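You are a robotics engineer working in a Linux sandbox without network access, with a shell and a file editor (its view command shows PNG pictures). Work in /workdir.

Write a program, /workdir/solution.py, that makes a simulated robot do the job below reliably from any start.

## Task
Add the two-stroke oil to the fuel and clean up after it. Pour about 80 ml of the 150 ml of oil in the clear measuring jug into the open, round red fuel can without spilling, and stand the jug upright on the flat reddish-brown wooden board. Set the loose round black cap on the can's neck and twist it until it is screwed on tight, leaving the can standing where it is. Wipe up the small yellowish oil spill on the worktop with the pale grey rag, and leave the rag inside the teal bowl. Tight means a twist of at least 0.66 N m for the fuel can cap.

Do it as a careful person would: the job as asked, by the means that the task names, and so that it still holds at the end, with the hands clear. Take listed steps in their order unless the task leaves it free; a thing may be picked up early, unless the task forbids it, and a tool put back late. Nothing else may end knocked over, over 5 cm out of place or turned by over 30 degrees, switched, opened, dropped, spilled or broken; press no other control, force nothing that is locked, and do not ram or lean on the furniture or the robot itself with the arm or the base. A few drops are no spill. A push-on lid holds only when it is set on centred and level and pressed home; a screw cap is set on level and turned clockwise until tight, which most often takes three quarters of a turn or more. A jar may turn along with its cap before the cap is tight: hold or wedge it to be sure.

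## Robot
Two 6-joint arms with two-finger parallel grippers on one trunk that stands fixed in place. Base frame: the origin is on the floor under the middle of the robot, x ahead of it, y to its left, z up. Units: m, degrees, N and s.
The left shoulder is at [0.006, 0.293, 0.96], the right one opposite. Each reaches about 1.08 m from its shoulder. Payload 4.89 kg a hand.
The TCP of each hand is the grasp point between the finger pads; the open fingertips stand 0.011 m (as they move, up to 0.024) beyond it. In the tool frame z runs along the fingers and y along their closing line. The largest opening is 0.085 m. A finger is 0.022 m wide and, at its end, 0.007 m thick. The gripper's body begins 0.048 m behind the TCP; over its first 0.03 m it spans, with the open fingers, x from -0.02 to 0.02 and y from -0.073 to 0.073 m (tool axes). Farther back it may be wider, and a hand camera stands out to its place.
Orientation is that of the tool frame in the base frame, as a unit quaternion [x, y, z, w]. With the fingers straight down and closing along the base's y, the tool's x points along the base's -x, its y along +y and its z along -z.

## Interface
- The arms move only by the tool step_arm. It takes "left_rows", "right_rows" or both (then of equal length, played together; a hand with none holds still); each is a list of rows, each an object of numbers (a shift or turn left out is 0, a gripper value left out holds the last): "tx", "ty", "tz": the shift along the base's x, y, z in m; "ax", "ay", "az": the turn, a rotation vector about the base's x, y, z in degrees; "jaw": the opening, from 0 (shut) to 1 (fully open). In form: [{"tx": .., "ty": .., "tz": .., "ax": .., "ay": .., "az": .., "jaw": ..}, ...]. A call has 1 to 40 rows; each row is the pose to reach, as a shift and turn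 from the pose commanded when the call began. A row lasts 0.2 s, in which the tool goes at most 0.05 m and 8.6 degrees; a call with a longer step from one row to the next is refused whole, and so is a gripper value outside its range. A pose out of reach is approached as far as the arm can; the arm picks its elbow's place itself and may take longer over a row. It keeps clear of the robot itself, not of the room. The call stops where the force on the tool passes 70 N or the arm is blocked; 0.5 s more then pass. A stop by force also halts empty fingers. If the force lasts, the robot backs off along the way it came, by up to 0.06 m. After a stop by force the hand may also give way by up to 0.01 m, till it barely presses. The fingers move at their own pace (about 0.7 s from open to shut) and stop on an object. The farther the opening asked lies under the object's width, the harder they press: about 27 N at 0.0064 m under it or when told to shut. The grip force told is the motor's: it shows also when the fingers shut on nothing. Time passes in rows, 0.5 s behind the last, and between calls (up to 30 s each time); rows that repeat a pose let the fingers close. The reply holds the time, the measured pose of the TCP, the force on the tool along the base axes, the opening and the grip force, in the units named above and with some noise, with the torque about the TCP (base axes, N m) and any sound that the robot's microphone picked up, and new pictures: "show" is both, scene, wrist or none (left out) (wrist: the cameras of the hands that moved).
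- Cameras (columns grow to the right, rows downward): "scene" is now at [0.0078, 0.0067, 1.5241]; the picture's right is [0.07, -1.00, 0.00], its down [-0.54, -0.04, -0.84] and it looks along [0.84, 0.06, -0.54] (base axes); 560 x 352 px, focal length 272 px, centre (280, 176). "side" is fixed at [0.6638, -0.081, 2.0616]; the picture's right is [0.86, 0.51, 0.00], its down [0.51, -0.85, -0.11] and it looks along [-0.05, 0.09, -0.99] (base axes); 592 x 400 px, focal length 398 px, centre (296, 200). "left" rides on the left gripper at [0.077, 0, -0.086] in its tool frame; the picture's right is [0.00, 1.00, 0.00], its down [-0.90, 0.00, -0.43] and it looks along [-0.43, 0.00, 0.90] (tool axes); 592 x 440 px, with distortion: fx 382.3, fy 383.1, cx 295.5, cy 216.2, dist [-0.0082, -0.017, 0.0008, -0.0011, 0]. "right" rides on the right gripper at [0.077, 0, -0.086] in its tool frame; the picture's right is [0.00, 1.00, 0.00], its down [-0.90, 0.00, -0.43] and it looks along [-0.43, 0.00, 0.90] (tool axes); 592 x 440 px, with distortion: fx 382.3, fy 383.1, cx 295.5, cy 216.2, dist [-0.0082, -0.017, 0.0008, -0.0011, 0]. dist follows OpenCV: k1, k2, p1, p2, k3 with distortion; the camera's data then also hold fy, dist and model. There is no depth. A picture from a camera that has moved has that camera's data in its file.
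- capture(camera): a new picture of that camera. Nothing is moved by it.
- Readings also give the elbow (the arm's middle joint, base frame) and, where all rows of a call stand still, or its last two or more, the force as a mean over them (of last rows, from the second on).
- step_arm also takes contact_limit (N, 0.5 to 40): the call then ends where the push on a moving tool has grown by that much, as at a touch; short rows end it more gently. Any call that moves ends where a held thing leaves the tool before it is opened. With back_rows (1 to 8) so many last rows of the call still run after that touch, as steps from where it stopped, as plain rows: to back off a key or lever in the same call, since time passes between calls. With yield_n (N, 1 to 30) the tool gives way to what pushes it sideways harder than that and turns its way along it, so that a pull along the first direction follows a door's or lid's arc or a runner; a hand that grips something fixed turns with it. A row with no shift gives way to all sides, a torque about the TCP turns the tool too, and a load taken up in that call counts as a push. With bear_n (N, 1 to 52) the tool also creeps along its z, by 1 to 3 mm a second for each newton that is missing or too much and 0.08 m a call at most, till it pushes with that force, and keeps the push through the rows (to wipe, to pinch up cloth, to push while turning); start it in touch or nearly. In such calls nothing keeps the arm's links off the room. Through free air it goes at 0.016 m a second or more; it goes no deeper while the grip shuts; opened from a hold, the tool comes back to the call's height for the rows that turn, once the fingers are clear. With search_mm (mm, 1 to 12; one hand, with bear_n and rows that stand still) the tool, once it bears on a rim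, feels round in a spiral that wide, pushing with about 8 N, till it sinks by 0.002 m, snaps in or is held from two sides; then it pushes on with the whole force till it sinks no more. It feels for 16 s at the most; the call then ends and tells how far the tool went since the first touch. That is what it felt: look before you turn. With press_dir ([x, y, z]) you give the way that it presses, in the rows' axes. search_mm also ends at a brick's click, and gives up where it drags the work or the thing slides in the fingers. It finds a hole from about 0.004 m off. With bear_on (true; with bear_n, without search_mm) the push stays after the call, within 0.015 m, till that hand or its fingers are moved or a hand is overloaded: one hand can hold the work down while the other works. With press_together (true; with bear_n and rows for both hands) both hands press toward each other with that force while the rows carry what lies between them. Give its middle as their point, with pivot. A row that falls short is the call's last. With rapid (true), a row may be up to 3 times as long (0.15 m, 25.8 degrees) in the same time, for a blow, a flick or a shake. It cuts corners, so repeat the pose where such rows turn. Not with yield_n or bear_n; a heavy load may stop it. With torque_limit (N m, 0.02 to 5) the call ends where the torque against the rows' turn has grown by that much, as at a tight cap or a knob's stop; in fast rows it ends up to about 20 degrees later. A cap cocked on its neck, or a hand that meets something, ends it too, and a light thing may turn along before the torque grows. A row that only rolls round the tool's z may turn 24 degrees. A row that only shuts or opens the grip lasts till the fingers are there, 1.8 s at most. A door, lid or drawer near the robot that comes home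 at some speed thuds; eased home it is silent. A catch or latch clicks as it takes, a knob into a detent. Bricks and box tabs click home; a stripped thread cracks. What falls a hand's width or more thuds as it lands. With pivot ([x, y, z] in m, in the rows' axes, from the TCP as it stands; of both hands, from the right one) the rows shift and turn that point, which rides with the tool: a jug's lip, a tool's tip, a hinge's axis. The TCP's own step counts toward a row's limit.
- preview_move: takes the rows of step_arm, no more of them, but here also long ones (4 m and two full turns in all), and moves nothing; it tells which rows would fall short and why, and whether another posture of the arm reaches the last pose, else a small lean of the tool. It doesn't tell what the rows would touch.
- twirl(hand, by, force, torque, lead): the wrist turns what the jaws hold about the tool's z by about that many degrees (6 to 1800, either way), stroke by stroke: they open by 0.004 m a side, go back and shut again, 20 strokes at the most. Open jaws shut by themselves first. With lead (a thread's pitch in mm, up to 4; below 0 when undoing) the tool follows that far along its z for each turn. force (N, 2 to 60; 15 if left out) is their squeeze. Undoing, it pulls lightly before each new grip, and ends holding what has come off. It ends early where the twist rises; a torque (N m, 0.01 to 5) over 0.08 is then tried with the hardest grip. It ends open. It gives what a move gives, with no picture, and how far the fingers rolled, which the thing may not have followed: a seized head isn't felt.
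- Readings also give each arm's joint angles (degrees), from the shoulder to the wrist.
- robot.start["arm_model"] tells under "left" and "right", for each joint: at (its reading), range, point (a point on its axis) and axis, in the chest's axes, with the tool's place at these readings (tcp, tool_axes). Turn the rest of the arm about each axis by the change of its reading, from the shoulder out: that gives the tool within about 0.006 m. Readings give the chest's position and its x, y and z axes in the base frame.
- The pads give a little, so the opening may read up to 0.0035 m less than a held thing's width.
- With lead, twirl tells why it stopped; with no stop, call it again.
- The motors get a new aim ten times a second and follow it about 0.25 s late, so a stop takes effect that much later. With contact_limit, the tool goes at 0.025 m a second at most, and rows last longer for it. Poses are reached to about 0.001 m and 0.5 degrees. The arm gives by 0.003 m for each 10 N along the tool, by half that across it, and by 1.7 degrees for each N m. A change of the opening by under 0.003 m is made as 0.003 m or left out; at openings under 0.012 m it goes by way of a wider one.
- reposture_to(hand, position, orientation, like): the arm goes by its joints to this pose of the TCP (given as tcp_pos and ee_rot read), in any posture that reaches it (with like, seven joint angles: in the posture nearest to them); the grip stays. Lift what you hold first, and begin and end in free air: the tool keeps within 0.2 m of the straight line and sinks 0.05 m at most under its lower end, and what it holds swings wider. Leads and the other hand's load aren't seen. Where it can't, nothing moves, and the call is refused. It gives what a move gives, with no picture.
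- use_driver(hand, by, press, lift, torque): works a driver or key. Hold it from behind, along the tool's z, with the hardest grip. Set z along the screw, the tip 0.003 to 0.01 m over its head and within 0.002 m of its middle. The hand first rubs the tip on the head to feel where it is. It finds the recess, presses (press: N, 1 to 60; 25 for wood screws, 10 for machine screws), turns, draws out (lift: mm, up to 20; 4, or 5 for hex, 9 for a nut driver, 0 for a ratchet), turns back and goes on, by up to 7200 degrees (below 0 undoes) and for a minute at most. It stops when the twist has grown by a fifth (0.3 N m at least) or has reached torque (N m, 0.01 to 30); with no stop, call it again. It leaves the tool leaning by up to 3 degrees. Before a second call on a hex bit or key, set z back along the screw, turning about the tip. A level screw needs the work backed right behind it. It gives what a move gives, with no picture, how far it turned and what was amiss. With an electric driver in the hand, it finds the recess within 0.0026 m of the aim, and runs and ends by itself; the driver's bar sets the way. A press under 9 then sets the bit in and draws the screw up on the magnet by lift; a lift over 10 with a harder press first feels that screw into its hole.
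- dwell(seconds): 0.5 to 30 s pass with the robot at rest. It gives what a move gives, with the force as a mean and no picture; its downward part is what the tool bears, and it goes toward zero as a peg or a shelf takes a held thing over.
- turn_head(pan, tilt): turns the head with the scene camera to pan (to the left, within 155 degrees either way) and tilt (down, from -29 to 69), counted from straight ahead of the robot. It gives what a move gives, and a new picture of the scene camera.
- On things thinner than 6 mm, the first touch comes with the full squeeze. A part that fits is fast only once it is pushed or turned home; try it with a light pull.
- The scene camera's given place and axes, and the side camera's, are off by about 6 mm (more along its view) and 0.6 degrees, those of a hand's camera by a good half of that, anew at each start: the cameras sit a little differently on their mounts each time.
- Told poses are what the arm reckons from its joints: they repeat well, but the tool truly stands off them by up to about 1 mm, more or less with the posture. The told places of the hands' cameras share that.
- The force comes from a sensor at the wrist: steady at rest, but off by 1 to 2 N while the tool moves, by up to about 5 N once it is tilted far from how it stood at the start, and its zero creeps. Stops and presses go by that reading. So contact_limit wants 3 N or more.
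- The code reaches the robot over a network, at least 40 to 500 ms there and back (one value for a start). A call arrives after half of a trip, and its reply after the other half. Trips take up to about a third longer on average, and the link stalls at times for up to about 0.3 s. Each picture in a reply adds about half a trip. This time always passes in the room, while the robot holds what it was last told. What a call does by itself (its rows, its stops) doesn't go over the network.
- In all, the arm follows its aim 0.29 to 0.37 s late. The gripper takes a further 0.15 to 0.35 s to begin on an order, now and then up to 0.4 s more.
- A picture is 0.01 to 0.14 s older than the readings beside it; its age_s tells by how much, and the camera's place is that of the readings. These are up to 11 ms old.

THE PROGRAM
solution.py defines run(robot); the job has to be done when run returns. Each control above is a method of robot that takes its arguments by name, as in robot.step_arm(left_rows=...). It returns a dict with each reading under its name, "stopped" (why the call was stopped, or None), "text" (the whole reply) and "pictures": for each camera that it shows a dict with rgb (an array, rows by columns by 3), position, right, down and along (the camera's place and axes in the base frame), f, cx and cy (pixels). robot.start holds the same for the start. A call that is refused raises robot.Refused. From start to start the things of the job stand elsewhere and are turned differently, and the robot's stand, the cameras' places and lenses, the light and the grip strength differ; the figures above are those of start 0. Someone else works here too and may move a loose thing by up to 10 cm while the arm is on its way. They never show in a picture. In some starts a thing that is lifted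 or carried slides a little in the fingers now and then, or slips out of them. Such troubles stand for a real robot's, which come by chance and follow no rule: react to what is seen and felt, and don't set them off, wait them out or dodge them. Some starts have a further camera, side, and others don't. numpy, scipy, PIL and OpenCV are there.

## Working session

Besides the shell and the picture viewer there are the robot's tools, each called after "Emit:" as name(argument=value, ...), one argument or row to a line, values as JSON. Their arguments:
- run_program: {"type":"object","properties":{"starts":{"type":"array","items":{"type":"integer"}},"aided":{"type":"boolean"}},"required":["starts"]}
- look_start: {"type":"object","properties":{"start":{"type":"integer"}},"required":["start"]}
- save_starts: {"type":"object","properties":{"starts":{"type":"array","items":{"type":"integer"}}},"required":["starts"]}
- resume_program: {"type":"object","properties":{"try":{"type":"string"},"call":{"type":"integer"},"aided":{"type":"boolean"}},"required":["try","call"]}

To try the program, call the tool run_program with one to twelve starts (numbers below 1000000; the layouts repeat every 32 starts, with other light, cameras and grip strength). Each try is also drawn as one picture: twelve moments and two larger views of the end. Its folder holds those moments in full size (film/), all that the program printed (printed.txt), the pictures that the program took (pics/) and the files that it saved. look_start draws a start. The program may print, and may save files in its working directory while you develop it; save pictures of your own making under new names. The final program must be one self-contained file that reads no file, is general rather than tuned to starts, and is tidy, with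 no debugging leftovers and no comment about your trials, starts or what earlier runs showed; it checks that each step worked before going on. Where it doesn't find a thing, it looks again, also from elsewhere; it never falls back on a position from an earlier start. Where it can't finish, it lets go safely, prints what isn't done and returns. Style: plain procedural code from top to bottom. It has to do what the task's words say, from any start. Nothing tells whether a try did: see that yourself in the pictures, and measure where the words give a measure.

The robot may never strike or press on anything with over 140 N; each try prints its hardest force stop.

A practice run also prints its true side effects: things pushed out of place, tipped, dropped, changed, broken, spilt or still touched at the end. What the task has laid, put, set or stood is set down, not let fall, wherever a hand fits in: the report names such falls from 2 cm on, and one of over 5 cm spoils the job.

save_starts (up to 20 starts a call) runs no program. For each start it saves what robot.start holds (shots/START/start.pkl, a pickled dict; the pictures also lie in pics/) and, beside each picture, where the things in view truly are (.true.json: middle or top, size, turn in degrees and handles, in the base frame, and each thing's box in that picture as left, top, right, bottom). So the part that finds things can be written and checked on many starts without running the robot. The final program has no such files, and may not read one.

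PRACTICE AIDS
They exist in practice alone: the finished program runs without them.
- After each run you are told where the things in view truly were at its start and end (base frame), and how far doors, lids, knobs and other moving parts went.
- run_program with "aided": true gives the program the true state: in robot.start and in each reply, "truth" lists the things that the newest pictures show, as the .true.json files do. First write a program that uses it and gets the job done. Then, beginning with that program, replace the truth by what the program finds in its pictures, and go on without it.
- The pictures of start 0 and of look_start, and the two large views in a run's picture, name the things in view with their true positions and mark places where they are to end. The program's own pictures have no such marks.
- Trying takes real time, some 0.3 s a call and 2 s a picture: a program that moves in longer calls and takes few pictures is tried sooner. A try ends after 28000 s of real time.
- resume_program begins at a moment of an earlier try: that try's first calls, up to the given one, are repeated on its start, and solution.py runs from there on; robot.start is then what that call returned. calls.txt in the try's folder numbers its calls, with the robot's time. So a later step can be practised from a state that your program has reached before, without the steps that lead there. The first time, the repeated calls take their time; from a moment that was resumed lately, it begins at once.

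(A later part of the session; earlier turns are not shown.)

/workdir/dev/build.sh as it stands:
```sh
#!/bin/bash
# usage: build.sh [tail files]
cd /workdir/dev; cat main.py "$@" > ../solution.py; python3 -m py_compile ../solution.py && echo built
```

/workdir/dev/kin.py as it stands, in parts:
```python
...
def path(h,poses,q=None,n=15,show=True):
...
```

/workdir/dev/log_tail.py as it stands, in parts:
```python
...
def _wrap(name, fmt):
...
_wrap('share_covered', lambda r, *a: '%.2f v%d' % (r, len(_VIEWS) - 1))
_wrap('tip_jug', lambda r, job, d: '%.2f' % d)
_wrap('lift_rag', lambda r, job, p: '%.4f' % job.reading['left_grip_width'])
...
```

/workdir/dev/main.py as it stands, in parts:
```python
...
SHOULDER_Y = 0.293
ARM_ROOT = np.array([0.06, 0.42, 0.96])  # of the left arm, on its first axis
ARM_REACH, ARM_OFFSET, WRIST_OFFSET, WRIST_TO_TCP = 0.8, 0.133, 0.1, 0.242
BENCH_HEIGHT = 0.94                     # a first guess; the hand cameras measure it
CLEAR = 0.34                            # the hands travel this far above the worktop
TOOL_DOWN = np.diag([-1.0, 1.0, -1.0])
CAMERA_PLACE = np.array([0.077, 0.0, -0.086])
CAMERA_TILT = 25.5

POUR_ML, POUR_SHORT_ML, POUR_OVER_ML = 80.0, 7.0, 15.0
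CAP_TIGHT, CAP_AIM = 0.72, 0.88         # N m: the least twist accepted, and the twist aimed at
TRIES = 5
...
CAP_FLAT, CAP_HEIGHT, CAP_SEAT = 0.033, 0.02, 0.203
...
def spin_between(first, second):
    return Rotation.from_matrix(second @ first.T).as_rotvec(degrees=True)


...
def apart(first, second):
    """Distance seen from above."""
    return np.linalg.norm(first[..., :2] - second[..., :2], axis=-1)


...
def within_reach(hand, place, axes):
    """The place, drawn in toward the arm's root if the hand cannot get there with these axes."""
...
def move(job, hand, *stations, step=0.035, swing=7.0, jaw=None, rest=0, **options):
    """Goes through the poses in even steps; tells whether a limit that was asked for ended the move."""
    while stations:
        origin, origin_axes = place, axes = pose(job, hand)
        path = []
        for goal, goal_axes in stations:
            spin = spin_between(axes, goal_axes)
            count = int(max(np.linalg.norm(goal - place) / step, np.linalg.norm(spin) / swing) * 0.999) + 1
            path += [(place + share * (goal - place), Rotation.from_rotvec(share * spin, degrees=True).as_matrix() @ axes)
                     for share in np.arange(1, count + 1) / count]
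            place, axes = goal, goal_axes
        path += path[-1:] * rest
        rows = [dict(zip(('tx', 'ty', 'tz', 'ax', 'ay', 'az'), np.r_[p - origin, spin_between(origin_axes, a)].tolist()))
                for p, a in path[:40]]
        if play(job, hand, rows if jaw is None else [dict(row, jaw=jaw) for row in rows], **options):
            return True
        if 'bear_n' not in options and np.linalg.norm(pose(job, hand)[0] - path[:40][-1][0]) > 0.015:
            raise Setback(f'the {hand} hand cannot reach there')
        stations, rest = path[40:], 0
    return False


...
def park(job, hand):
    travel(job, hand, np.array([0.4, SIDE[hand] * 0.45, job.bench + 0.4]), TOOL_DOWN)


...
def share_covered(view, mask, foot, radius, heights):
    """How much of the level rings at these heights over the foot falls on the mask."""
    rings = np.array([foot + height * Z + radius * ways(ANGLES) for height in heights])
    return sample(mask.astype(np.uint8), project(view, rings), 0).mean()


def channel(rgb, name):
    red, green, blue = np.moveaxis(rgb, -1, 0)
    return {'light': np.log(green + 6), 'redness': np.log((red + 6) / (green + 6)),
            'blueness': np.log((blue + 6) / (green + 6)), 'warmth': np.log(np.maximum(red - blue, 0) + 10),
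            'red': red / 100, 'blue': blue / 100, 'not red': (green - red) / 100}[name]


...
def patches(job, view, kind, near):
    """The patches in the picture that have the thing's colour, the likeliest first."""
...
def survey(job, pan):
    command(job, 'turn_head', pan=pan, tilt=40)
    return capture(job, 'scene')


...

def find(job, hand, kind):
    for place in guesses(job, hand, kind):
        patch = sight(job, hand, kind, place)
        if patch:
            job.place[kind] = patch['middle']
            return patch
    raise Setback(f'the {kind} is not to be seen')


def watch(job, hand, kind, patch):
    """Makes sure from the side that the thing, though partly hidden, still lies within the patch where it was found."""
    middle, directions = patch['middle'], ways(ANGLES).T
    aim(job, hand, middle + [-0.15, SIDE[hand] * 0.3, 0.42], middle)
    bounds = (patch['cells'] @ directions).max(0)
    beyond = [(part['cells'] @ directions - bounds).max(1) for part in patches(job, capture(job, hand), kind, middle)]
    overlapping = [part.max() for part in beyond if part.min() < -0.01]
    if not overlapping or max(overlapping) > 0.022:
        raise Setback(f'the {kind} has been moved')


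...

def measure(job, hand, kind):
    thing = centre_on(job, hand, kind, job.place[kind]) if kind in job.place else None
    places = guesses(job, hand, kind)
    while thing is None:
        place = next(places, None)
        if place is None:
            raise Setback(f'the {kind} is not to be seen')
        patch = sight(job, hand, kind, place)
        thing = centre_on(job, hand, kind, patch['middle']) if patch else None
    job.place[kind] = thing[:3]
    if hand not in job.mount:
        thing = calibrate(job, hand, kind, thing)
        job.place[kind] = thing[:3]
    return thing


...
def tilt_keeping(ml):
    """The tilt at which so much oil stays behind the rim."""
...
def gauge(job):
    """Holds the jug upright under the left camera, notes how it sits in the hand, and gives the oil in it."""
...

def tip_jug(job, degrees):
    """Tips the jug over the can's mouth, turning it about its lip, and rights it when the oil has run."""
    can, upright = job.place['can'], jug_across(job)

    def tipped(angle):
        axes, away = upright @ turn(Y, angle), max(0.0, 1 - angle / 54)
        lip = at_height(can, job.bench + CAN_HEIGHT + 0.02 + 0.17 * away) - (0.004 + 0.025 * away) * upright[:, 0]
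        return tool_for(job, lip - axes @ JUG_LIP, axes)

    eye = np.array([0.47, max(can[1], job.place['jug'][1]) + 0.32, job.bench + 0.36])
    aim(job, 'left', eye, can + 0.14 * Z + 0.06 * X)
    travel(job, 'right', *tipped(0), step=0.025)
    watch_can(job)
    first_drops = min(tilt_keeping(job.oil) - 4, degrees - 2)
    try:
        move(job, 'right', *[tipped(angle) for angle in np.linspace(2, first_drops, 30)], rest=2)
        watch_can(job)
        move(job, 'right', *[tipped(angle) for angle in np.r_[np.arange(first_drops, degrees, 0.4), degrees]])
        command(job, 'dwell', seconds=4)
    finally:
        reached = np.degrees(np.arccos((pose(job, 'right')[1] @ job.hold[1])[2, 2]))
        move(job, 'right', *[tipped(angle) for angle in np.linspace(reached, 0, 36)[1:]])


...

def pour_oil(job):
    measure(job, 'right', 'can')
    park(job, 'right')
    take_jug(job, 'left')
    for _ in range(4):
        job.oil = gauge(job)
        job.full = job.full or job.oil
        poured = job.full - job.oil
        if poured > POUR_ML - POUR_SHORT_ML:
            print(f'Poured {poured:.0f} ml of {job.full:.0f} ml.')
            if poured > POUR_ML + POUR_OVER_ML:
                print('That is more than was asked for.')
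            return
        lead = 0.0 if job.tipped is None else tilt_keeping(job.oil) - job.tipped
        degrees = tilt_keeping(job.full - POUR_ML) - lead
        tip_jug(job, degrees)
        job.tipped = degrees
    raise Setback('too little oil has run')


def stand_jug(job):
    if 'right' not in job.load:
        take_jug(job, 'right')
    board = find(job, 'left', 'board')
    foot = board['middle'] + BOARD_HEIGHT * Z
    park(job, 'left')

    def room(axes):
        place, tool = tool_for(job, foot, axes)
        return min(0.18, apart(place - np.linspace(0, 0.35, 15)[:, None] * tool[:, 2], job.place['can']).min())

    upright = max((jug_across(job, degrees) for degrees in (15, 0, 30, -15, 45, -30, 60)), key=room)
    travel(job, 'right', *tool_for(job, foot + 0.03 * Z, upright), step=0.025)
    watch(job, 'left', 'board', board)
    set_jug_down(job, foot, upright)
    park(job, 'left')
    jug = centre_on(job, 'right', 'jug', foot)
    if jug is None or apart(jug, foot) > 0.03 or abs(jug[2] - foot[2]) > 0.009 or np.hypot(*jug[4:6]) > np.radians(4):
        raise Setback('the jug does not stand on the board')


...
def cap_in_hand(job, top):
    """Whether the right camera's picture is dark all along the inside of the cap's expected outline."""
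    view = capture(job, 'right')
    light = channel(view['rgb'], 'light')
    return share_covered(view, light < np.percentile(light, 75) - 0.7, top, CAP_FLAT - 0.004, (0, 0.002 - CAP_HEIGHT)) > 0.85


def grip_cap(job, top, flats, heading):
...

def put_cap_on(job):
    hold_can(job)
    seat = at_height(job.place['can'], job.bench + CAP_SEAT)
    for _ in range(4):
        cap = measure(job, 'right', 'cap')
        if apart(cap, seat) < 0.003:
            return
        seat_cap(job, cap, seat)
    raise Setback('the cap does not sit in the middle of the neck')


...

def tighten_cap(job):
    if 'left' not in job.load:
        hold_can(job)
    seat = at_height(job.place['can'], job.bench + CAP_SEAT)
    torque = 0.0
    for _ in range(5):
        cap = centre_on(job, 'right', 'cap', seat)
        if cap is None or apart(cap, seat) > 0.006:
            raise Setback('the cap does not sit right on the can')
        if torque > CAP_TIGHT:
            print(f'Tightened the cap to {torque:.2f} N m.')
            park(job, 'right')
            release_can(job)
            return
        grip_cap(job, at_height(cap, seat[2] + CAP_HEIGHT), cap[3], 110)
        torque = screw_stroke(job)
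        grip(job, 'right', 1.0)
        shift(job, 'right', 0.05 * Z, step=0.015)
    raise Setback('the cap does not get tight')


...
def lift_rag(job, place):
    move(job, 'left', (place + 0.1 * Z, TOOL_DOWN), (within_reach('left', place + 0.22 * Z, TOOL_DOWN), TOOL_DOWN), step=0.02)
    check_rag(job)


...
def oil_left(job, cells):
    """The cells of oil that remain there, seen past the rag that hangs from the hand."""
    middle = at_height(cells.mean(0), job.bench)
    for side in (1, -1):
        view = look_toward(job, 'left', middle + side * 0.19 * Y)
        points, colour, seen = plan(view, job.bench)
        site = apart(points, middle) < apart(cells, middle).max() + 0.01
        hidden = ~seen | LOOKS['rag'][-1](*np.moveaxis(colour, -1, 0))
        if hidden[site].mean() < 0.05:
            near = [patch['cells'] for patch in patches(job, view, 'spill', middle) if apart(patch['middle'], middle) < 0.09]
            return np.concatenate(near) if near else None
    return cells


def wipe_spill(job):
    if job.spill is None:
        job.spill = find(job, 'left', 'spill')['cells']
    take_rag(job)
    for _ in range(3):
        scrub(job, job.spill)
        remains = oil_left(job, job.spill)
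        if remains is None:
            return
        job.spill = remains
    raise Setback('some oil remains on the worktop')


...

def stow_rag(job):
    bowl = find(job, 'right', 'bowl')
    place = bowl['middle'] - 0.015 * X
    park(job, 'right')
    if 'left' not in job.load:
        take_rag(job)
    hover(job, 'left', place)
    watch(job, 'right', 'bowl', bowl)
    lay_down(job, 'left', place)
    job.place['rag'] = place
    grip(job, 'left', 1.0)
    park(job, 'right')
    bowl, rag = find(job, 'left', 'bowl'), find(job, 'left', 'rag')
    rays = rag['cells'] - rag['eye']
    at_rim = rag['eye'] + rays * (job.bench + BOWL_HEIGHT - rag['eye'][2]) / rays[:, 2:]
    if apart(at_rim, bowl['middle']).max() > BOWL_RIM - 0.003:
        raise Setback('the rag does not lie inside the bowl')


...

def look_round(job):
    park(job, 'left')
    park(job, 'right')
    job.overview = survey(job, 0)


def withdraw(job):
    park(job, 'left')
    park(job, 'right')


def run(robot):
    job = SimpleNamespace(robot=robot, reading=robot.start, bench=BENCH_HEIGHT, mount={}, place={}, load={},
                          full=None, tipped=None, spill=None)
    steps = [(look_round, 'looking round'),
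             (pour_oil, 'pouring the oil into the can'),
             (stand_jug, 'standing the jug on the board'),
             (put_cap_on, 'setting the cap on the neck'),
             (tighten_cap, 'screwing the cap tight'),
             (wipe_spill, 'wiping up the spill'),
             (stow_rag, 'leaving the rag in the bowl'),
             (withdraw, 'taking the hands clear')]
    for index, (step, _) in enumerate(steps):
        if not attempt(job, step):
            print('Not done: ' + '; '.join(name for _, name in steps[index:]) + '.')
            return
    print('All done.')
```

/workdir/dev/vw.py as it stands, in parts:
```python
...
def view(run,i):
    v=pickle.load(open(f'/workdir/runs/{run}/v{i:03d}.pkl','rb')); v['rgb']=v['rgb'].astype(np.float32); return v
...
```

View /workdir/dev/m.png

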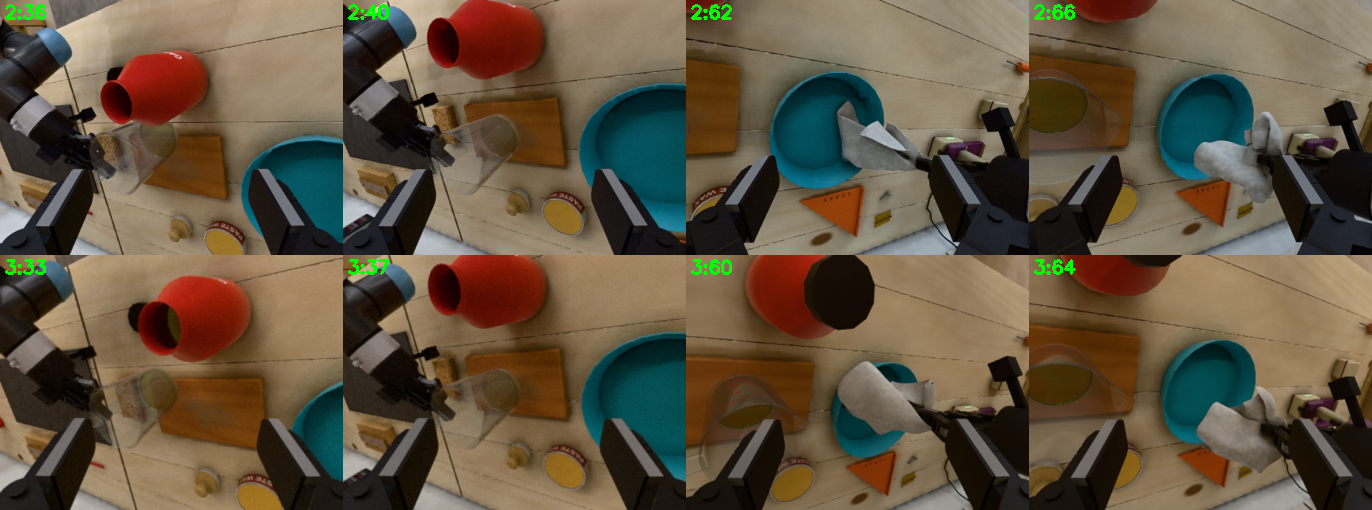

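```bash
cd /workdir/dev; python3 - <<'E'
s=open('main.py').read()
def rep(a,b):
    global s
    assert s.count(a)==1,(s.count(a),a)
    s=s.replace(a,b)
rep("max(overlapping) > 0.022","max(overlapping) > 0.028")
rep("""    eye = np.array([0.47, max(can[1], job.place['jug'][1]) + 0.32, job.bench + 0.36])
""","""    eye = np.array([can[0] - 0.1, max(can[1], job.place['jug'][1]) + 0.32, job.bench + 0.36])
""")
rep("""print('That is more than was asked for.')""","""print('Not done as asked: that is too much oil.')""")
rep("""    print('All done.')""","""    print('Finished.')""")
rep("""ARM_ROOT = np.array([0.06, 0.42, 0.96])  # of the left arm, on its first axis
""","""ARM_ROOT = np.array([0.06, 0.42, 0.96])     # of the left arm, on its first axis
""")
rep("BENCH_HEIGHT = 0.94                     # a","BENCH_HEIGHT = 0.94                         # a")
rep("CLEAR = 0.34                            # the","CLEAR = 0.34                                # the")
rep("CAP_TIGHT, CAP_AIM = 0.72, 0.88         # N m","CAP_TIGHT, CAP_AIM = 0.72, 0.88             # N m")
rep("""            path += [(place + share * (goal - place), Rotation.from_rotvec(share * spin, degrees=True).as_matrix() @ axes)
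                     for share in np.arange(1, count + 1) / count]
""","""            path += [(place + share * (goal - place), Rotation.from_rotvec(np.radians(share * spin)).as_matrix() @ axes)
                     for share in np.arange(1, count + 1) / count]
""")
rep("""        rows = [dict(zip(('tx', 'ty', 'tz', 'ax', 'ay', 'az'), np.r_[p - origin, spin_between(origin_axes, a)].tolist()))
                for p, a in path[:40]]
""","""        rows = [dict(zip(ROW_KEYS, np.r_[p - origin, spin_between(origin_axes, a)].tolist()))
                for p, a in path[:MOST_ROWS]]
""")
rep("path[:40][-1][0]) > 0.015","path[:MOST_ROWS][-1][0]) > 0.015")
rep("path[40:], 0","path[MOST_ROWS:], 0")
rep("CAMERA_TILT = 25.5\n","CAMERA_TILT = 25.5\nROW_KEYS, MOST_ROWS = ('tx', 'ty', 'tz', 'ax', 'ay', 'az'), 40\n")
rep("""    light = channel(view['rgb'], 'light')
    return share_covered(view, light < np.percentile(light, 75) - 0.7, top, CAP_FLAT - 0.004, (0, 0.002 - CAP_HEIGHT)) > 0.85
""","""    light = channel(view['rgb'], 'light')
    dark = light < np.percentile(light, 75) - 0.7
    return share_covered(view, dark, top, CAP_FLAT - 0.004, (0, 0.002 - CAP_HEIGHT)) > 0.85
""")
rep("""    move(job, 'left', (place + 0.1 * Z, TOOL_DOWN), (within_reach('left', place + 0.22 * Z, TOOL_DOWN), TOOL_DOWN), step=0.02)
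""","""    high = within_reach('left', place + 0.22 * Z, TOOL_DOWN)
    move(job, 'left', (place + 0.1 * Z, TOOL_DOWN), (high, TOOL_DOWN), step=0.02)
""")
rep("""            near = [patch['cells'] for patch in patches(job, view, 'spill', middle) if apart(patch['middle'], middle) < 0.09]
""","""            stains = patches(job, view, 'spill', middle)
            near = [stain['cells'] for stain in stains if apart(stain['middle'], middle) < 0.09]
""")
rep('''def look_round(job):
    park(job, 'left')
    park(job, 'right')
    job.overview = survey(job, 0)


def withdraw(job):
    park(job, 'left')
    park(job, 'right')
''','''def withdraw(job):
    park(job, 'left')
    park(job, 'right')


def look_round(job):
    withdraw(job)
    job.overview = survey(job, 0)
''')
rep('''    job = SimpleNamespace(robot=robot, reading=robot.start, bench=BENCH_HEIGHT, mount={}, place={}, load={},
                          full=None, tipped=None, spill=None)
''','''    job = SimpleNamespace(
        robot=robot, reading=robot.start, bench=BENCH_HEIGHT, overview=None,
        mount={},       # camera: its measured offset on the hand
        place={},       # thing: where it was last seen or put
        load={},        # hand: the thing it holds
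        hold=None,      # the jug's place and axes in the right hand
        jug_axes=None,  # the jug's axes as it stood when it was taken
        full=None,      # the oil in the jug at first
        tipped=None,    # the tilt of the last pour
        spill=None)     # the cells of oil on the worktop
''')
rep('''def tip_jug(job, degrees):''','''def tip_jug(job, degrees, oil):''')
rep("tilt_keeping(job.oil) - 4","tilt_keeping(oil) - 4")
rep('''        job.oil = gauge(job)
        job.full = job.full or job.oil
        poured = job.full - job.oil
''','''        oil = gauge(job)
        job.full = job.full or oil
        poured = job.full - oil
''')
rep("tilt_keeping(job.oil) - job.tipped","tilt_keeping(oil) - job.tipped")
rep("        tip_jug(job, degrees)\n","        tip_jug(job, degrees, oil)\n")
rep('''def pour_oil(job):
''','''def pour_oil(job):
    """Tips the jug as far as leaves the right amount in it, and further if the gauge shows that too little has run."""
''')
rep('''def stand_jug(job):
''','''def stand_jug(job):
    """Stands the jug in the middle of the board, turned so that the hand keeps clear of the can."""
''')
rep('''def put_cap_on(job):
''','''def put_cap_on(job):
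    """Holds the can and sets the cap on its neck, until the cap is seen to sit in the middle."""
''')
rep('''def tighten_cap(job):
''','''def tighten_cap(job):
    """Screws the cap down stroke by stroke until the wrist feels enough twist, and sees that it still sits right."""
''')
rep('''def wipe_spill(job):
''','''def wipe_spill(job):
    """Scrubs the spill with the rag until no oil shows."""
''')
rep('''def stow_rag(job):
''','''def stow_rag(job):
    """Lays the rag in the bowl, and sees that none of it lies over the rim."""
''')
rep('''def measure(job, hand, kind):
''','''def measure(job, hand, kind):
    """Finds the thing and measures it from above; the first time, this also calibrates the hand's camera."""
''')
rep('''def find(job, hand, kind):
''','''def find(job, hand, kind):
    """The thing's patch, from the first of the guessed places where the hand's camera sees it."""
''')
open('main.py','w').write(s)
t=open('log_tail.py').read()
t=t.replace("_wrap('tip_jug', lambda r, job, d: '%.2f' % d)","_wrap('tip_jug', lambda r, job, d, o: '%.2f' % d)")
open('log_tail.py','w').write(t)
E
awk 'length>120{print FILENAME": "FNR": "length}' main.py; python3 -m pyflakes main.py 2>&1 | head; python3 - <<'E'
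import re
s=open('/workdir/dev/main.py').read()
for n in set(re.findall(r'\b[A-Z][A-Z_]{2,}\b',s))|set(re.findall(r'def (\w+)',s)):
    if len(re.findall(r'\b'+n+r'\b',s))<2 and 'cv2.'+n not in s: print('unused',n)
E
wc -l main.py; sed -n '/^def watch_jug/,$p' main.py
```

```text
python3.13: No module named pyflakes
982 main.py
def watch_jug(job, jug):
    """Makes sure with the left camera that the handle is still where it was measured."""
    again = fit_near(capture(job, 'left'), 'jug', jug[:3], jug[3])
    if again is None or apart(*(one[:3] + jug_axes(one) @ JUG_HANDLE for one in (jug, again))) > 0.004:
        raise Setback('the jug has been moved')


def take_jug(job, viewer):
    """Takes the handle's bar from the side, one finger between it and the jug."""
    jug = measure(job, viewer, 'jug')
    job.jug_axes, axes = turn(Z, np.degrees(jug[3])), jug_axes(jug)
    side = np.sign(from_shoulder('right', jug) @ -axes[:, 1])
    tool = axes @ turn(-Y, 3) @ axes_from(-side * Y - np.tan(np.radians(HANDLE_PITCH)) * Z, side * X)
    handle = jug[:3] + axes @ JUG_HANDLE - 0.009 * tool[:, 2]
    travel(job, 'right', handle - 0.16 * tool[:, 2] + 0.06 * Z, tool, jaw=HANDLE_JAW)
    for gap in (0.055, 0.0):
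        if viewer == 'left':
            watch_jug(job, jug)
        if move(job, 'right', (handle - gap * tool[:, 2], tool), step=0.005, contact_limit=6):
            raise Setback('the hand met something on its way to the handle')
    if viewer == 'left':
        watch_jug(job, jug)
    if not 0.006 < grip(job, 'right', 0.0) < 0.015:
        raise Setback('the fingers have not got the handle')
    note_hold(job, jug[:3], axes)
    job.load['right'] = 'jug'
    shift(job, 'right', 0.03 * Z, step=0.008)


def gauge(job):
    """Holds the jug upright under the left camera, notes how it sits in the hand, and gives the oil in it."""
    foot = job.place['jug'] + 0.03 * Z
    for _ in range(4):
        travel(job, 'right', *tool_for(job, foot, job.jug_axes), step=0.025)
        jug = fit_near(look_down(job, 'left', 'jug', foot), 'jug', foot, np.arctan2(*job.jug_axes[1::-1, 0]))
        if jug is None:
            break
        note_hold(job, jug[:3], jug_axes(jug))
        if abs(np.degrees(np.arcsin(-job.hold[1][2, 2])) - HANDLE_PITCH) > 6:
            raise Setback('the jug has slid in the fingers')
        if np.linalg.norm(jug[:3] - foot) < 0.002 and np.degrees(np.hypot(jug[4], jug[5])) < 0.8:
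            return oil_ml(jug[6])
    raise Setback('the oil in the jug cannot be gauged')


def watch_can(job):
    """Makes sure that the left camera's picture is red all along the inside of the can's expected outline."""
    view = capture(job, 'left')
    red = cv2.morphologyEx((channel(view['rgb'], 'redness') > 0.65).astype(np.uint8), cv2.MORPH_CLOSE, np.ones((9, 9)))
    if share_covered(view, red, job.place['can'], CAN_BODY - 0.007, (0.012, 0.06, CAN_SHOULDER - 0.01)) < 0.93:
        raise Setback('the can has been moved')


def tip_jug(job, degrees, oil):
    """Tips the jug over the can's mouth, turning it about its lip, and rights it when the oil has run."""
    can, upright = job.place['can'], jug_across(job)

    def tipped(angle):
        axes, away = upright @ turn(Y, angle), max(0.0, 1 - angle / 54)
        lip = at_height(can, job.bench + CAN_HEIGHT + 0.02 + 0.17 * away) - (0.004 + 0.025 * away) * upright[:, 0]
        return tool_for(job, lip - axes @ JUG_LIP, axes)

    eye = np.array([can[0] - 0.1, max(can[1], job.place['jug'][1]) + 0.32, job.bench + 0.36])
    aim(job, 'left', eye, can + 0.14 * Z + 0.06 * X)
    travel(job, 'right', *tipped(0), step=0.025)
    watch_can(job)
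    first_drops = min(tilt_keeping(oil) - 4, degrees - 2)
    try:
        move(job, 'right', *[tipped(angle) for angle in np.linspace(2, first_drops, 30)], rest=2)
        watch_can(job)
        move(job, 'right', *[tipped(angle) for angle in np.r_[np.arange(first_drops, degrees, 0.4), degrees]])
        command(job, 'dwell', seconds=4)
    finally:
        reached = np.degrees(np.arccos((pose(job, 'right')[1] @ job.hold[1])[2, 2]))
        move(job, 'right', *[tipped(angle) for angle in np.linspace(reached, 0, 36)[1:]])


def set_jug_down(job, foot, axes):
    """Stands the jug down, and draws the fingers out level from under the top of its handle."""
    goal, tool = tool_for(job, foot, axes)
    travel(job, 'right', goal + 0.03 * Z, tool, step=0.025)
    move(job, 'right', (goal - 0.025 * Z, tool), step=0.002, contact_limit=7)
    job.place['jug'] = foot
    grip(job, 'right', HANDLE_JAW)
    del job.load['right']
    shift(job, 'right', -0.012 * Z, step=0.004, contact_limit=5)
    shift(job, 'right', -0.06 * unit(at_height(tool[:, 2], 0.0)), step=0.008)
    shift(job, 'right', 0.15 * Z - 0.04 * tool[:, 2])
    grip(job, 'right', 1.0)


def pour_oil(job):
    """Tips the jug as far as leaves the right amount in it, and further if the gauge shows that too little has run."""
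    measure(job, 'right', 'can')
    park(job, 'right')
    take_jug(job, 'left')
    for _ in range(4):
        oil = gauge(job)
        job.full = job.full or oil
        poured = job.full - oil
        if poured > POUR_ML - POUR_SHORT_ML:
            print(f'Poured {poured:.0f} ml of {job.full:.0f} ml.')
            if poured > POUR_ML + POUR_OVER_ML:
                print('Not done as asked: that is too much oil.')
            return
        lead = 0.0 if job.tipped is None else tilt_keeping(oil) - job.tipped
        degrees = tilt_keeping(job.full - POUR_ML) - lead
        tip_jug(job, degrees, oil)
        job.tipped = degrees
    raise Setback('too little oil has run')


def stand_jug(job):
    """Stands the jug in the middle of the board, turned so that the hand keeps clear of the can."""
    if 'right' not in job.load:
        take_jug(job, 'right')
    board = find(job, 'left', 'board')
    foot = board['middle'] + BOARD_HEIGHT * Z
    park(job, 'left')

    def room(axes):
        place, tool = tool_for(job, foot, axes)
        return min(0.18, apart(place - np.linspace(0, 0.35, 15)[:, None] * tool[:, 2], job.place['can']).min())

    upright = max((jug_across(job, degrees) for degrees in (15, 0, 30, -15, 45, -30, 60)), key=room)
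    travel(job, 'right', *tool_for(job, foot + 0.03 * Z, upright), step=0.025)
    watch(job, 'left', 'board', board)
    set_jug_down(job, foot, upright)
    park(job, 'left')
    jug = centre_on(job, 'right', 'jug', foot)
    if jug is None or apart(jug, foot) > 0.03 or abs(jug[2] - foot[2]) > 0.009 or np.hypot(*jug[4:6]) > np.radians(4):
        raise Setback('the jug does not stand on the board')


# ---------------------------------------------------------------- the cap

def hold_can(job):
    """Takes the can just under its neck with the left hand, so that it cannot turn, while the right camera watches."""
    can = measure(job, 'right', 'can')[:3]
    forward = unit(from_shoulder('left', can))
    tool = axes_from(forward - np.tan(np.radians(5)) * Z, np.cross(Z, forward))
    neck = at_height(can, job.bench + CAN_NECK - 0.004) - 0.002 * forward
    move(job, 'left', (neck - 0.16 * forward + 0.1 * Z, tool), (neck - 0.09 * tool[:, 2], tool), jaw=1.0)
    again = fit_near(capture(job, 'right'), 'can', can)
    if again is None or apart(again, can) > 0.003:
        raise Setback('the can has been moved')
    if feel(job, 'left', neck, tool, 6):
        raise Setback('the hand met something on its way to the neck')
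    job.load['left'] = 'can'
    if not 0.062 < grip(job, 'left', 0.0) < 0.082:
        raise Setback('the fingers have not got the can')
    held = fit_near(capture(job, 'right'), 'can', can)
    job.place['can'] = can if held is None else held


def release_can(job):
    grip(job, 'left', 1.0)
    del job.load['left']
    shift(job, 'left', -0.1 * pose(job, 'left')[1][:, 2], step=0.015)


def cap_in_hand(job, top):
    """Whether the right camera's picture is dark all along the inside of the cap's expected outline."""
    view = capture(job, 'right')
    light = channel(view['rgb'], 'light')
    dark = light < np.percentile(light, 75) - 0.7
    return share_covered(view, dark, top, CAP_FLAT - 0.004, (0, 0.002 - CAP_HEIGHT)) > 0.85


def grip_cap(job, top, flats, heading):
    """Grips the cap from above by two flats, with the hand turned about as far as the heading."""
    tool = turn(Z, heading + (np.degrees(flats) - heading + 15) % 30 - 15) @ TOOL_DOWN
    move(job, 'right', (at_height(top, job.bench + 0.29), TOOL_DOWN), (at_height(top, job.bench + 0.27), tool),
         (top + 0.025 * Z, tool), jaw=1.0)
    if feel(job, 'right', top, tool, 6) or not 0.06 < grip(job, 'right', 0.0) < 0.072 or not cap_in_hand(job, top):
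        grip(job, 'right', 1.0)
        raise Setback('the fingers have not got the cap')
    return tool


def seat_cap(job, cap, seat):
    """Carries the cap to the neck and lets it settle level there."""
    top = at_height(cap, (seat[2] if apart(cap, seat) < 0.03 else job.bench) + CAP_HEIGHT)
    toward = seat - top
    tool = grip_cap(job, top, cap[3], np.clip(np.degrees(np.arctan2(toward[1], toward[0])), -110, 110))
    job.load['right'] = 'cap'
    over = seat + (CAP_HEIGHT + 0.03) * Z
    move(job, 'right', (at_height(top, over[2]), tool), (over, tool), step=0.03, rest=1)
    if not move(job, 'right', (seat + (CAP_HEIGHT - 0.01) * Z, tool), step=0.002, contact_limit=5):
        raise Setback('the cap has not met the neck')
    grip(job, 'right', 1.0)
    del job.load['right']
    job.place['cap'] = seat
    shift(job, 'right', 0.05 * Z, step=0.015)


def put_cap_on(job):
    """Holds the can and sets the cap on its neck, until the cap is seen to sit in the middle."""
    hold_can(job)
    seat = at_height(job.place['can'], job.bench + CAP_SEAT)
    for _ in range(4):
        cap = measure(job, 'right', 'cap')
        if apart(cap, seat) < 0.003:
            return
        seat_cap(job, cap, seat)
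    raise Setback('the cap does not sit in the middle of the neck')


def twist(job, degrees, rate, **options):
    """Turns the cap clockwise under a light push, by so many degrees a row; tells whether a limit ended it."""
    return play(job, 'right', [{'az': -rate * (row + 1)} for row in range(round(degrees / rate))], bear_n=8, **options)


def screw_stroke(job):
    """Runs the gripped cap down until it resists, then tightens it by small steps; gives the highest twist."""
    idle = job.reading['right_ft_torque'][2]
    for _ in range(5):
        if not twist(job, 40, 2.0, torque_limit=0.25):
            continue
        most = 0.0
        for nudge in range(14):
            twist(job, 1.5, 0.5)
            most = max(most, job.reading['right_ft_torque'][2] - idle)
            if most > CAP_AIM or (nudge > 5 and most < 0.2):
                break
        if most > 0.2:
            return most
    return 0.0


def tighten_cap(job):
    """Screws the cap down stroke by stroke until the wrist feels enough twist, and sees that it still sits right."""
    if 'left' not in job.load:
        hold_can(job)
    seat = at_height(job.place['can'], job.bench + CAP_SEAT)
    torque = 0.0
    for _ in range(5):
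        cap = centre_on(job, 'right', 'cap', seat)
        if cap is None or apart(cap, seat) > 0.006:
            raise Setback('the cap does not sit right on the can')
        if torque > CAP_TIGHT:
            print(f'Tightened the cap to {torque:.2f} N m.')
            park(job, 'right')
            release_can(job)
            return
        grip_cap(job, at_height(cap, seat[2] + CAP_HEIGHT), cap[3], 110)
        torque = screw_stroke(job)
        grip(job, 'right', 1.0)
        shift(job, 'right', 0.05 * Z, step=0.015)
    raise Setback('the cap does not get tight')


# ---------------------------------------------------------------- the rag

def check_rag(job):
    if job.reading['left_grip_width'] < EMPTY_GRIP:
        raise Setback('the fingers have not got the rag')


def lift_rag(job, place):
    high = within_reach('left', place + 0.22 * Z, TOOL_DOWN)
    move(job, 'left', (place + 0.1 * Z, TOOL_DOWN), (high, TOOL_DOWN), step=0.02)
    check_rag(job)


def take_rag(job):
    """Presses the open fingers on the rag, well away from the bowl's rim, and pinches up a fold of it."""
    cells = find(job, 'left', 'rag')['cells']
    if 'bowl' in job.place:
        cells = cells[np.abs(apart(cells, job.place['bowl']) - BOWL_RIM) > 0.055]
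    if not len(cells):
        raise Setback('the rag cannot be taken without the bowl')
    middle = at_height(cells[apart(cells, cells.mean(0)).argmin()], job.bench)
    travel(job, 'left', middle + 0.07 * Z, TOOL_DOWN, jaw=0.8)
    feel(job, 'left', middle, TOOL_DOWN, 4)
    play(job, 'left', [{'jaw': 0.8}] * 4, bear_n=12)
    play(job, 'left', [{'jaw': 0.0}] * 8, bear_n=12)
    job.load['left'] = 'rag'
    lift_rag(job, middle)


def scrub(job, cells):
    """Presses the rag on the worktop and works it to and fro over the cells."""
    low, high = cells.min(0) - 0.008, cells.max(0) + 0.008
    lanes = np.linspace(low[1], high[1], int((high[1] - low[1]) / 0.02) + 2)
    corners = [(x, y) for index, y in enumerate(lanes) for x in (low[0], high[0])[::(-1) ** index]]
    middle = at_height((low + high) / 2, job.bench)
    travel(job, 'left', middle + 0.055 * Z, TOOL_DOWN, step=0.025)
    check_rag(job)
    if not feel(job, 'left', middle - 0.005 * Z, TOOL_DOWN, 4):
        raise Setback('the rag has not met the worktop')
    height = pose(job, 'left')[0][2]
    move(job, 'left', *[(at_height(corner, height), TOOL_DOWN) for corner in corners + [middle]], step=0.015, bear_n=8)
    lift_rag(job, middle)


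def oil_left(job, cells):
    """The cells of oil that remain there, seen past the rag that hangs from the hand."""
    middle = at_height(cells.mean(0), job.bench)
    for side in (1, -1):
        view = look_toward(job, 'left', middle + side * 0.19 * Y)
        points, colour, seen = plan(view, job.bench)
        site = apart(points, middle) < apart(cells, middle).max() + 0.01
        hidden = ~seen | LOOKS['rag'][-1](*np.moveaxis(colour, -1, 0))
        if hidden[site].mean() < 0.05:
            stains = patches(job, view, 'spill', middle)
            near = [stain['cells'] for stain in stains if apart(stain['middle'], middle) < 0.09]
            return np.concatenate(near) if near else None
    return cells


def wipe_spill(job):
    """Scrubs the spill with the rag until no oil shows."""
    if job.spill is None:
        job.spill = find(job, 'left', 'spill')['cells']
    take_rag(job)
    for _ in range(3):
        scrub(job, job.spill)
        remains = oil_left(job, job.spill)
        if remains is None:
            return
        job.spill = remains
    raise Setback('some oil remains on the worktop')


def hover(job, hand, place):
    """Brings the rag or the cap over the place. The hand leans out to reach far with the rag."""
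    tool = turn(-Y, 15 if job.load[hand] == 'rag' else 0) @ TOOL_DOWN
    travel(job, hand, within_reach(hand, place + 0.22 * Z, tool), tool, step=0.025)
    return tool


def lay_down(job, hand, place):
    """Lowers the rag or the cap until it lies at the place, and lets go."""
    tool = hover(job, hand, place)
    move(job, hand, (place + 0.075 * Z, tool), step=0.015)
    feel(job, hand, place + 0.015 * Z, tool, 3)
    grip(job, hand, 0.7 if job.load.pop(hand) == 'rag' else 1.0)
    move(job, hand, (within_reach(hand, place + 0.2 * Z, tool), tool), step=0.02)


def stow_rag(job):
    """Lays the rag in the bowl, and sees that none of it lies over the rim."""
    bowl = find(job, 'right', 'bowl')
    place = bowl['middle'] - 0.015 * X
    park(job, 'right')
    if 'left' not in job.load:
        take_rag(job)
    hover(job, 'left', place)
    watch(job, 'right', 'bowl', bowl)
    lay_down(job, 'left', place)
    job.place['rag'] = place
    grip(job, 'left', 1.0)
    park(job, 'right')
    bowl, rag = find(job, 'left', 'bowl'), find(job, 'left', 'rag')
    rays = rag['cells'] - rag['eye']
    at_rim = rag['eye'] + rays * (job.bench + BOWL_HEIGHT - rag['eye'][2]) / rays[:, 2:]
    if apart(at_rim, bowl['middle']).max() > BOWL_RIM - 0.003:
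        raise Setback('the rag does not lie inside the bowl')


# ---------------------------------------------------------------- the job

def let_go(job):
    """Opens the hands that carry nothing, puts loads down where they came from, and takes the hands clear."""
    for hand in SIDE:
        if hand in job.load and grip(job, hand, 0.0) < EMPTY_GRIP:
            del job.load[hand]
        if hand not in job.load:
            grip(job, hand, HANDLE_JAW if job.reading[hand + '_grip_width'] < 0.03 else 1.0)
    for hand in SIDE:
        load = job.load.get(hand)
        if load == 'can':
            release_can(job)
        elif load == 'jug':
            set_jug_down(job, job.place['jug'], job.jug_axes)
        elif load:
            lay_down(job, hand, job.place[load])
        else:
            place, tool = pose(job, hand)
            move(job, hand, (within_reach(hand, place - 0.07 * tool[:, 2], tool), tool), step=0.015)
        park(job, hand)
        grip(job, hand, 1.0)


def works(job, step):
    try:
        step(job)
    except (Setback, job.robot.Refused) as trouble:
        print(f'Setback: {trouble}.')
        return False
    return True


def attempt(job, step):
    """Runs a step, anew with free hands after each setback; tells whether it got done."""
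    for _ in range(TRIES):
        if works(job, step):
            return True
        if not any(works(job, let_go) for _ in range(3)):
            break
    return False


def withdraw(job):
    park(job, 'left')
    park(job, 'right')


def look_round(job):
    withdraw(job)
    job.overview = survey(job, 0)


def run(robot):
    job = SimpleNamespace(
        robot=robot, reading=robot.start, bench=BENCH_HEIGHT, overview=None,
        mount={},       # camera: its measured offset on the hand
        place={},       # thing: where it was last seen or put
        load={},        # hand: the thing it holds
        hold=None,      # the jug's place and axes in the right hand
        jug_axes=None,  # the jug's axes as it stood when it was taken
        full=None,      # the oil in the jug at first
        tipped=None,    # the tilt of the last pour
        spill=None)     # the cells of oil on the worktop
    steps = [(look_round, 'looking round'),
             (pour_oil, 'pouring the oil into the can'),
             (stand_jug, 'standing the jug on the board'),
             (put_cap_on, 'setting the cap on the neck'),
             (tighten_cap, 'screwing the cap tight'),
             (wipe_spill, 'wiping up the spill'),
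             (stow_rag, 'leaving the rag in the bowl'),
             (withdraw, 'taking the hands clear')]
    for index, (step, _) in enumerate(steps):
        if not attempt(job, step):
            print('Not done: ' + '; '.join(name for _, name in steps[index:]) + '.')
            return
    print('Finished.')
```

```bash
cd /workdir/dev; grep -l "left the tool\|slipped" ../runs/*/printed.txt ../runs/*/log.txt ../runs/*/calls.txt 2>/dev/null; ./build.sh; cmp main.py ../solution.py && echo same; grep -n "open(\|import " ../solution.py
```

```text
../runs/010_start9/printed.txt
built
same
6:from types import SimpleNamespace
8:import cv2
9:import numpy as np
10:from scipy.ndimage import gaussian_filter1d, map_coordinates
11:from scipy.optimize import brentq, least_squares
12:from scipy.spatial.transform import Rotation
```

```bash
cd /workdir/dev; grep -B3 -A6 "left the tool" ../runs/010_start9/printed.txt | cut -c1-200; ./build.sh log_tail.py
```

```text
SLID low measuring jug [0.0252 0.0795 0.0205] [0.0304 0.0795 0.0213] -77.0 7 0.01 t 61.7
MOVED capsearch measuring jug [0.725, -0.253, 1.042] -> [0.897, -0.392, 0.988] -90.0 -56.0 t 74.2
  STOP step_arm stopped in row 3 (right hand): the held thing left the tool; the commanded pose is now the measured one 95.9
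SLID over fuel can cap [0.0003 0.0005 0.014 ] [0.1793 0.0196 0.2897] -90.0 0 0.0 t 105.1
cap 260 [0.02, 0.03, 0.0] 17.5
rag 0.0076 [ 0.0088  0.001  -0.0535]
rag 0.0076 [ 0.0132  0.0006 -0.0525]
built
```

Emit:
run_program(
  starts=[9,4,7,10,5,8],
)

```text
start 9: the program ran to its end; ended at 410 s after 163 calls; force stops 0; side effects: none; picture: runs/029_start9/film.png
truly, at the start (base frame, m): measuring jug middle [0.54, 0.055, 1.012], turned -90.0 degrees; fuel can middle [0.57, -0.15, 1.04], turned -90.0 degrees; cedar plaque middle [0.77, -0.21, 0.949], turned -90.0 degrees; shop rag middle [0.747, 0.353, 0.944], its own corners [[0.68, 0.423, 0.941], [0.679, 0.416, 0.942], [0.679, 0.412, 0.944], [0.688, 0.417, 0.946]], 29% lying open; water pan top [0.8, 0.09, 0.944], turned -90.0 degrees
truly, at the end (base frame, m): measuring jug middle [0.763, -0.222, 1.031], turned -75.0 degrees; fuel can middle [0.57, -0.152, 1.04], turned -93.0 degrees; cedar plaque middle [0.77, -0.21, 0.949], turned -90.0 degrees; shop rag middle [0.813, 0.089, 0.961], its own corners [[0.852, 0.14, 0.945], [0.781, 0.098, 0.945], [0.751, 0.151, 0.945], [0.741, 0.149, 0.945]], 22% lying open; water pan top [0.8, 0.09, 0.944], turned -90.0 degrees; fuel can cap middle [0.57, -0.152, 1.151], turned 99.0 degrees
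truly, parts that move: drill chuck wheel turns from 0 (shut) to 360 (open) degrees: -0 at the start, -0 to -0 on the way, -0 at the end; drill trigger slides from 0 (shut) to 8 (open) mm: -0 at the start, -0 to -0 on the way, -0 at the end; pack release latch turns from 0 (shut) to 25 (open) degrees: -0 at the start, -0 to -0 on the way, -0 at the end
Poured 79 ml of 152 ml.
Tightened the cap to 0.92 N m.
Finished.

start 4: the program ran to its end; ended at 435 s after 163 calls; force stops 0; side effects: none; picture: runs/029_start4/film.png
truly, at the start (base frame, m): measuring jug middle [0.54, 0.055, 1.012], turned -90.0 degrees; fuel can middle [0.57, -0.15, 1.04], turned -90.0 degrees; cedar plaque middle [0.77, -0.21, 0.949], turned -90.0 degrees; shop rag middle [0.747, 0.353, 0.944], its own corners [[0.68, 0.423, 0.941], [0.679, 0.416, 0.942], [0.679, 0.412, 0.944], [0.688, 0.417, 0.946]], 29% lying open; water pan top [0.8, 0.09, 0.944], turned -90.0 degrees
truly, at the end (base frame, m): measuring jug middle [0.765, -0.222, 1.031], turned -75.0 degrees; fuel can middle [0.572, -0.152, 1.04], turned -90.0 degrees; cedar plaque middle [0.77, -0.21, 0.949], turned -90.0 degrees; shop rag middle [0.812, 0.089, 0.961], its own corners [[0.888, 0.13, 0.945], [0.765, 0.088, 0.945], [0.765, 0.151, 0.945], [0.766, 0.152, 0.946]], 20% lying open; water pan top [0.8, 0.09, 0.944], turned -90.0 degrees; fuel can cap middle [0.572, -0.152, 1.151], turned 101.0 degrees
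truly, parts that move: drill chuck wheel turns from 0 (shut) to 360 (open) degrees: -0 at the start, -0 to -0 on the way, -0 at the end; drill trigger slides from 0 (shut) to 8 (open) mm: -0 at the start, -0 to -0 on the way, -0 at the end; pack release latch turns from 0 (shut) to 25 (open) degrees: -0 at the start, -0 to -0 on the way, -0 at the end
Poured 77 ml of 149 ml.
Tightened the cap to 0.94 N m.
Finished.

start 7: the program ran to its end; ended at 424 s after 158 calls; force stops 0; side effects: none; picture: runs/029_start7/film.png
truly, at the start (base frame, m): measuring jug middle [0.54, 0.055, 1.012], turned -90.0 degrees; fuel can middle [0.57, -0.15, 1.04], turned -90.0 degrees; cedar plaque middle [0.77, -0.21, 0.949], turned -90.0 degrees; shop rag middle [0.747, 0.353, 0.944], its own corners [[0.68, 0.423, 0.941], [0.678, 0.416, 0.942], [0.679, 0.412, 0.944], [0.688, 0.417, 0.946]], 29% lying open; water pan top [0.8, 0.09, 0.944], turned -90.0 degrees
truly, at the end (base frame, m): measuring jug middle [0.765, -0.222, 1.031], turned -75.0 degrees; fuel can middle [0.571, -0.15, 1.04], turned -90.0 degrees; cedar plaque middle [0.77, -0.21, 0.949], turned -90.0 degrees; shop rag middle [0.811, 0.082, 0.959], its own corners [[0.846, 0.161, 0.953], [0.768, 0.093, 0.945], [0.751, 0.149, 0.945], [0.757, 0.153, 0.945]], 26% lying open; water pan top [0.8, 0.09, 0.944], turned -90.0 degrees; fuel can cap middle [0.571, -0.15, 1.151], turned 101.0 degrees
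truly, parts that move: drill chuck wheel turns from 0 (shut) to 360 (open) degrees: -0 at the start, -0 to -0 on the way, -0 at the end; drill trigger slides from 0 (shut) to 8 (open) mm: -0 at the start, -0 to -0 on the way, -0 at the end; pack release latch turns from 0 (shut) to 25 (open) degrees: -0 at the start, -0 to -0 on the way, -0 at the end
Poured 80 ml of 151 ml.
Tightened the cap to 0.95 N m.
Finished.

start 10: the program ran to its end; ended at 386 s after 161 calls; force stops 0; side effects: none; picture: runs/029_start10/film.png
truly, at the start (base frame, m): measuring jug middle [0.54, 0.105, 1.012], turned -90.0 degrees; fuel can middle [0.57, -0.1, 1.04], turned -90.0 degrees; cedar plaque middle [0.77, -0.16, 0.949], turned -90.0 degrees; shop rag middle [0.747, 0.403, 0.944], its own corners [[0.68, 0.473, 0.941], [0.679, 0.466, 0.942], [0.679, 0.462, 0.944], [0.688, 0.467, 0.946]], 29% lying open; water pan top [0.8, 0.14, 0.944], turned -90.0 degrees
truly, at the end (base frame, m): measuring jug middle [0.766, -0.173, 1.031], turned -75.0 degrees; fuel can middle [0.571, -0.1, 1.04], turned -90.0 degrees; cedar plaque middle [0.77, -0.16, 0.949], turned -90.0 degrees; shop rag middle [0.817, 0.13, 0.96], its own corners [[0.889, 0.166, 0.945], [0.752, 0.126, 0.945], [0.748, 0.173, 0.945], [0.764, 0.203, 0.948]], 24% lying open; water pan top [0.8, 0.14, 0.944], turned -90.0 degrees; fuel can cap middle [0.571, -0.1, 1.151], turned 100.0 degrees
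truly, parts that move: drill chuck wheel turns from 0 (shut) to 360 (open) degrees: -0 at the start, -0 to -0 on the way, -0 at the end; drill trigger slides from 0 (shut) to 8 (open) mm: -0 at the start, -0 to -0 on the way, -0 at the end; pack release latch turns from 0 (shut) to 25 (open) degrees: -0 at the start, -0 to -0 on the way, -0 at the end
Poured 78 ml of 150 ml.
Tightened the cap to 0.92 N m.
Finished.

start 5: the program ran to its end; ended at 374 s after 158 calls; force stops 0; side effects: none; picture: runs/029_start5/film.png
truly, at the start (base frame, m): measuring jug middle [0.54, 0.055, 1.012], turned -90.0 degrees; fuel can middle [0.57, -0.15, 1.04], turned -90.0 degrees; cedar plaque middle [0.77, -0.21, 0.949], turned -90.0 degrees; shop rag middle [0.747, 0.353, 0.944], its own corners [[0.68, 0.423, 0.941], [0.678, 0.416, 0.942], [0.679, 0.412, 0.944], [0.688, 0.417, 0.946]], 29% lying open; water pan top [0.8, 0.09, 0.944], turned -90.0 degrees
truly, at the end (base frame, m): measuring jug middle [0.767, -0.222, 1.031], turned -75.0 degrees; fuel can middle [0.57, -0.151, 1.04], turned -93.0 degrees; cedar plaque middle [0.77, -0.21, 0.949], turned -90.0 degrees; shop rag middle [0.813, 0.085, 0.961], its own corners [[0.895, 0.085, 0.945], [0.751, 0.136, 0.945], [0.753, 0.153, 0.946], [0.76, 0.155, 0.947]], 22% lying open; water pan top [0.8, 0.09, 0.944], turned -90.0 degrees; fuel can cap middle [0.57, -0.151, 1.151], turned 100.0 degrees
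truly, parts that move: drill chuck wheel turns from 0 (shut) to 360 (open) degrees: -0 at the start, -0 to -0 on the way, -0 at the end; drill trigger slides from 0 (shut) to 8 (open) mm: -0 at the start, -0 to -0 on the way, -0 at the end; pack release latch turns from 0 (shut) to 25 (open) degrees: -0 at the start, -0 to -0 on the way, -0 at the end
Poured 81 ml of 150 ml.
Tightened the cap to 0.89 N m.
Finished.

start 8: the program ran to its end; ended at 430 s after 163 calls; force stops 0; side effects: none; picture: runs/029_start8/film.png
truly, at the start (base frame, m): measuring jug middle [0.54, 0.055, 1.012], turned -90.0 degrees; fuel can middle [0.57, -0.15, 1.04], turned -90.0 degrees; cedar plaque middle [0.77, -0.21, 0.949], turned -90.0 degrees; shop rag middle [0.747, 0.353, 0.944], its own corners [[0.68, 0.423, 0.941], [0.679, 0.416, 0.942], [0.679, 0.412, 0.944], [0.688, 0.417, 0.946]], 29% lying open; water pan top [0.8, 0.09, 0.944], turned -90.0 degrees
truly, at the end (base frame, m): measuring jug middle [0.767, -0.22, 1.031], turned -75.0 degrees; fuel can middle [0.573, -0.151, 1.04], turned -90.0 degrees; cedar plaque middle [0.77, -0.21, 0.949], turned -90.0 degrees; shop rag middle [0.816, 0.086, 0.961], its own corners [[0.891, 0.111, 0.945], [0.767, 0.09, 0.945], [0.763, 0.15, 0.945], [0.76, 0.154, 0.947]], 22% lying open; water pan top [0.8, 0.09, 0.944], turned -90.0 degrees; fuel can cap middle [0.573, -0.151, 1.151], turned 101.0 degrees
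truly, parts that move: drill chuck wheel turns from 0 (shut) to 360 (open) degrees: -0 at the start, -0 to -0 on the way, -0 at the end; drill trigger slides from 0 (shut) to 8 (open) mm: -0 at the start, -0 to -0 on the way, -0 at the end; pack release latch turns from 0 (shut) to 25 (open) degrees: -0 at the start, -0 to -0 on the way, -0 at the end
Poured 79 ml of 150 ml.
Tightened the cap to 0.95 N m.
Finished.
```

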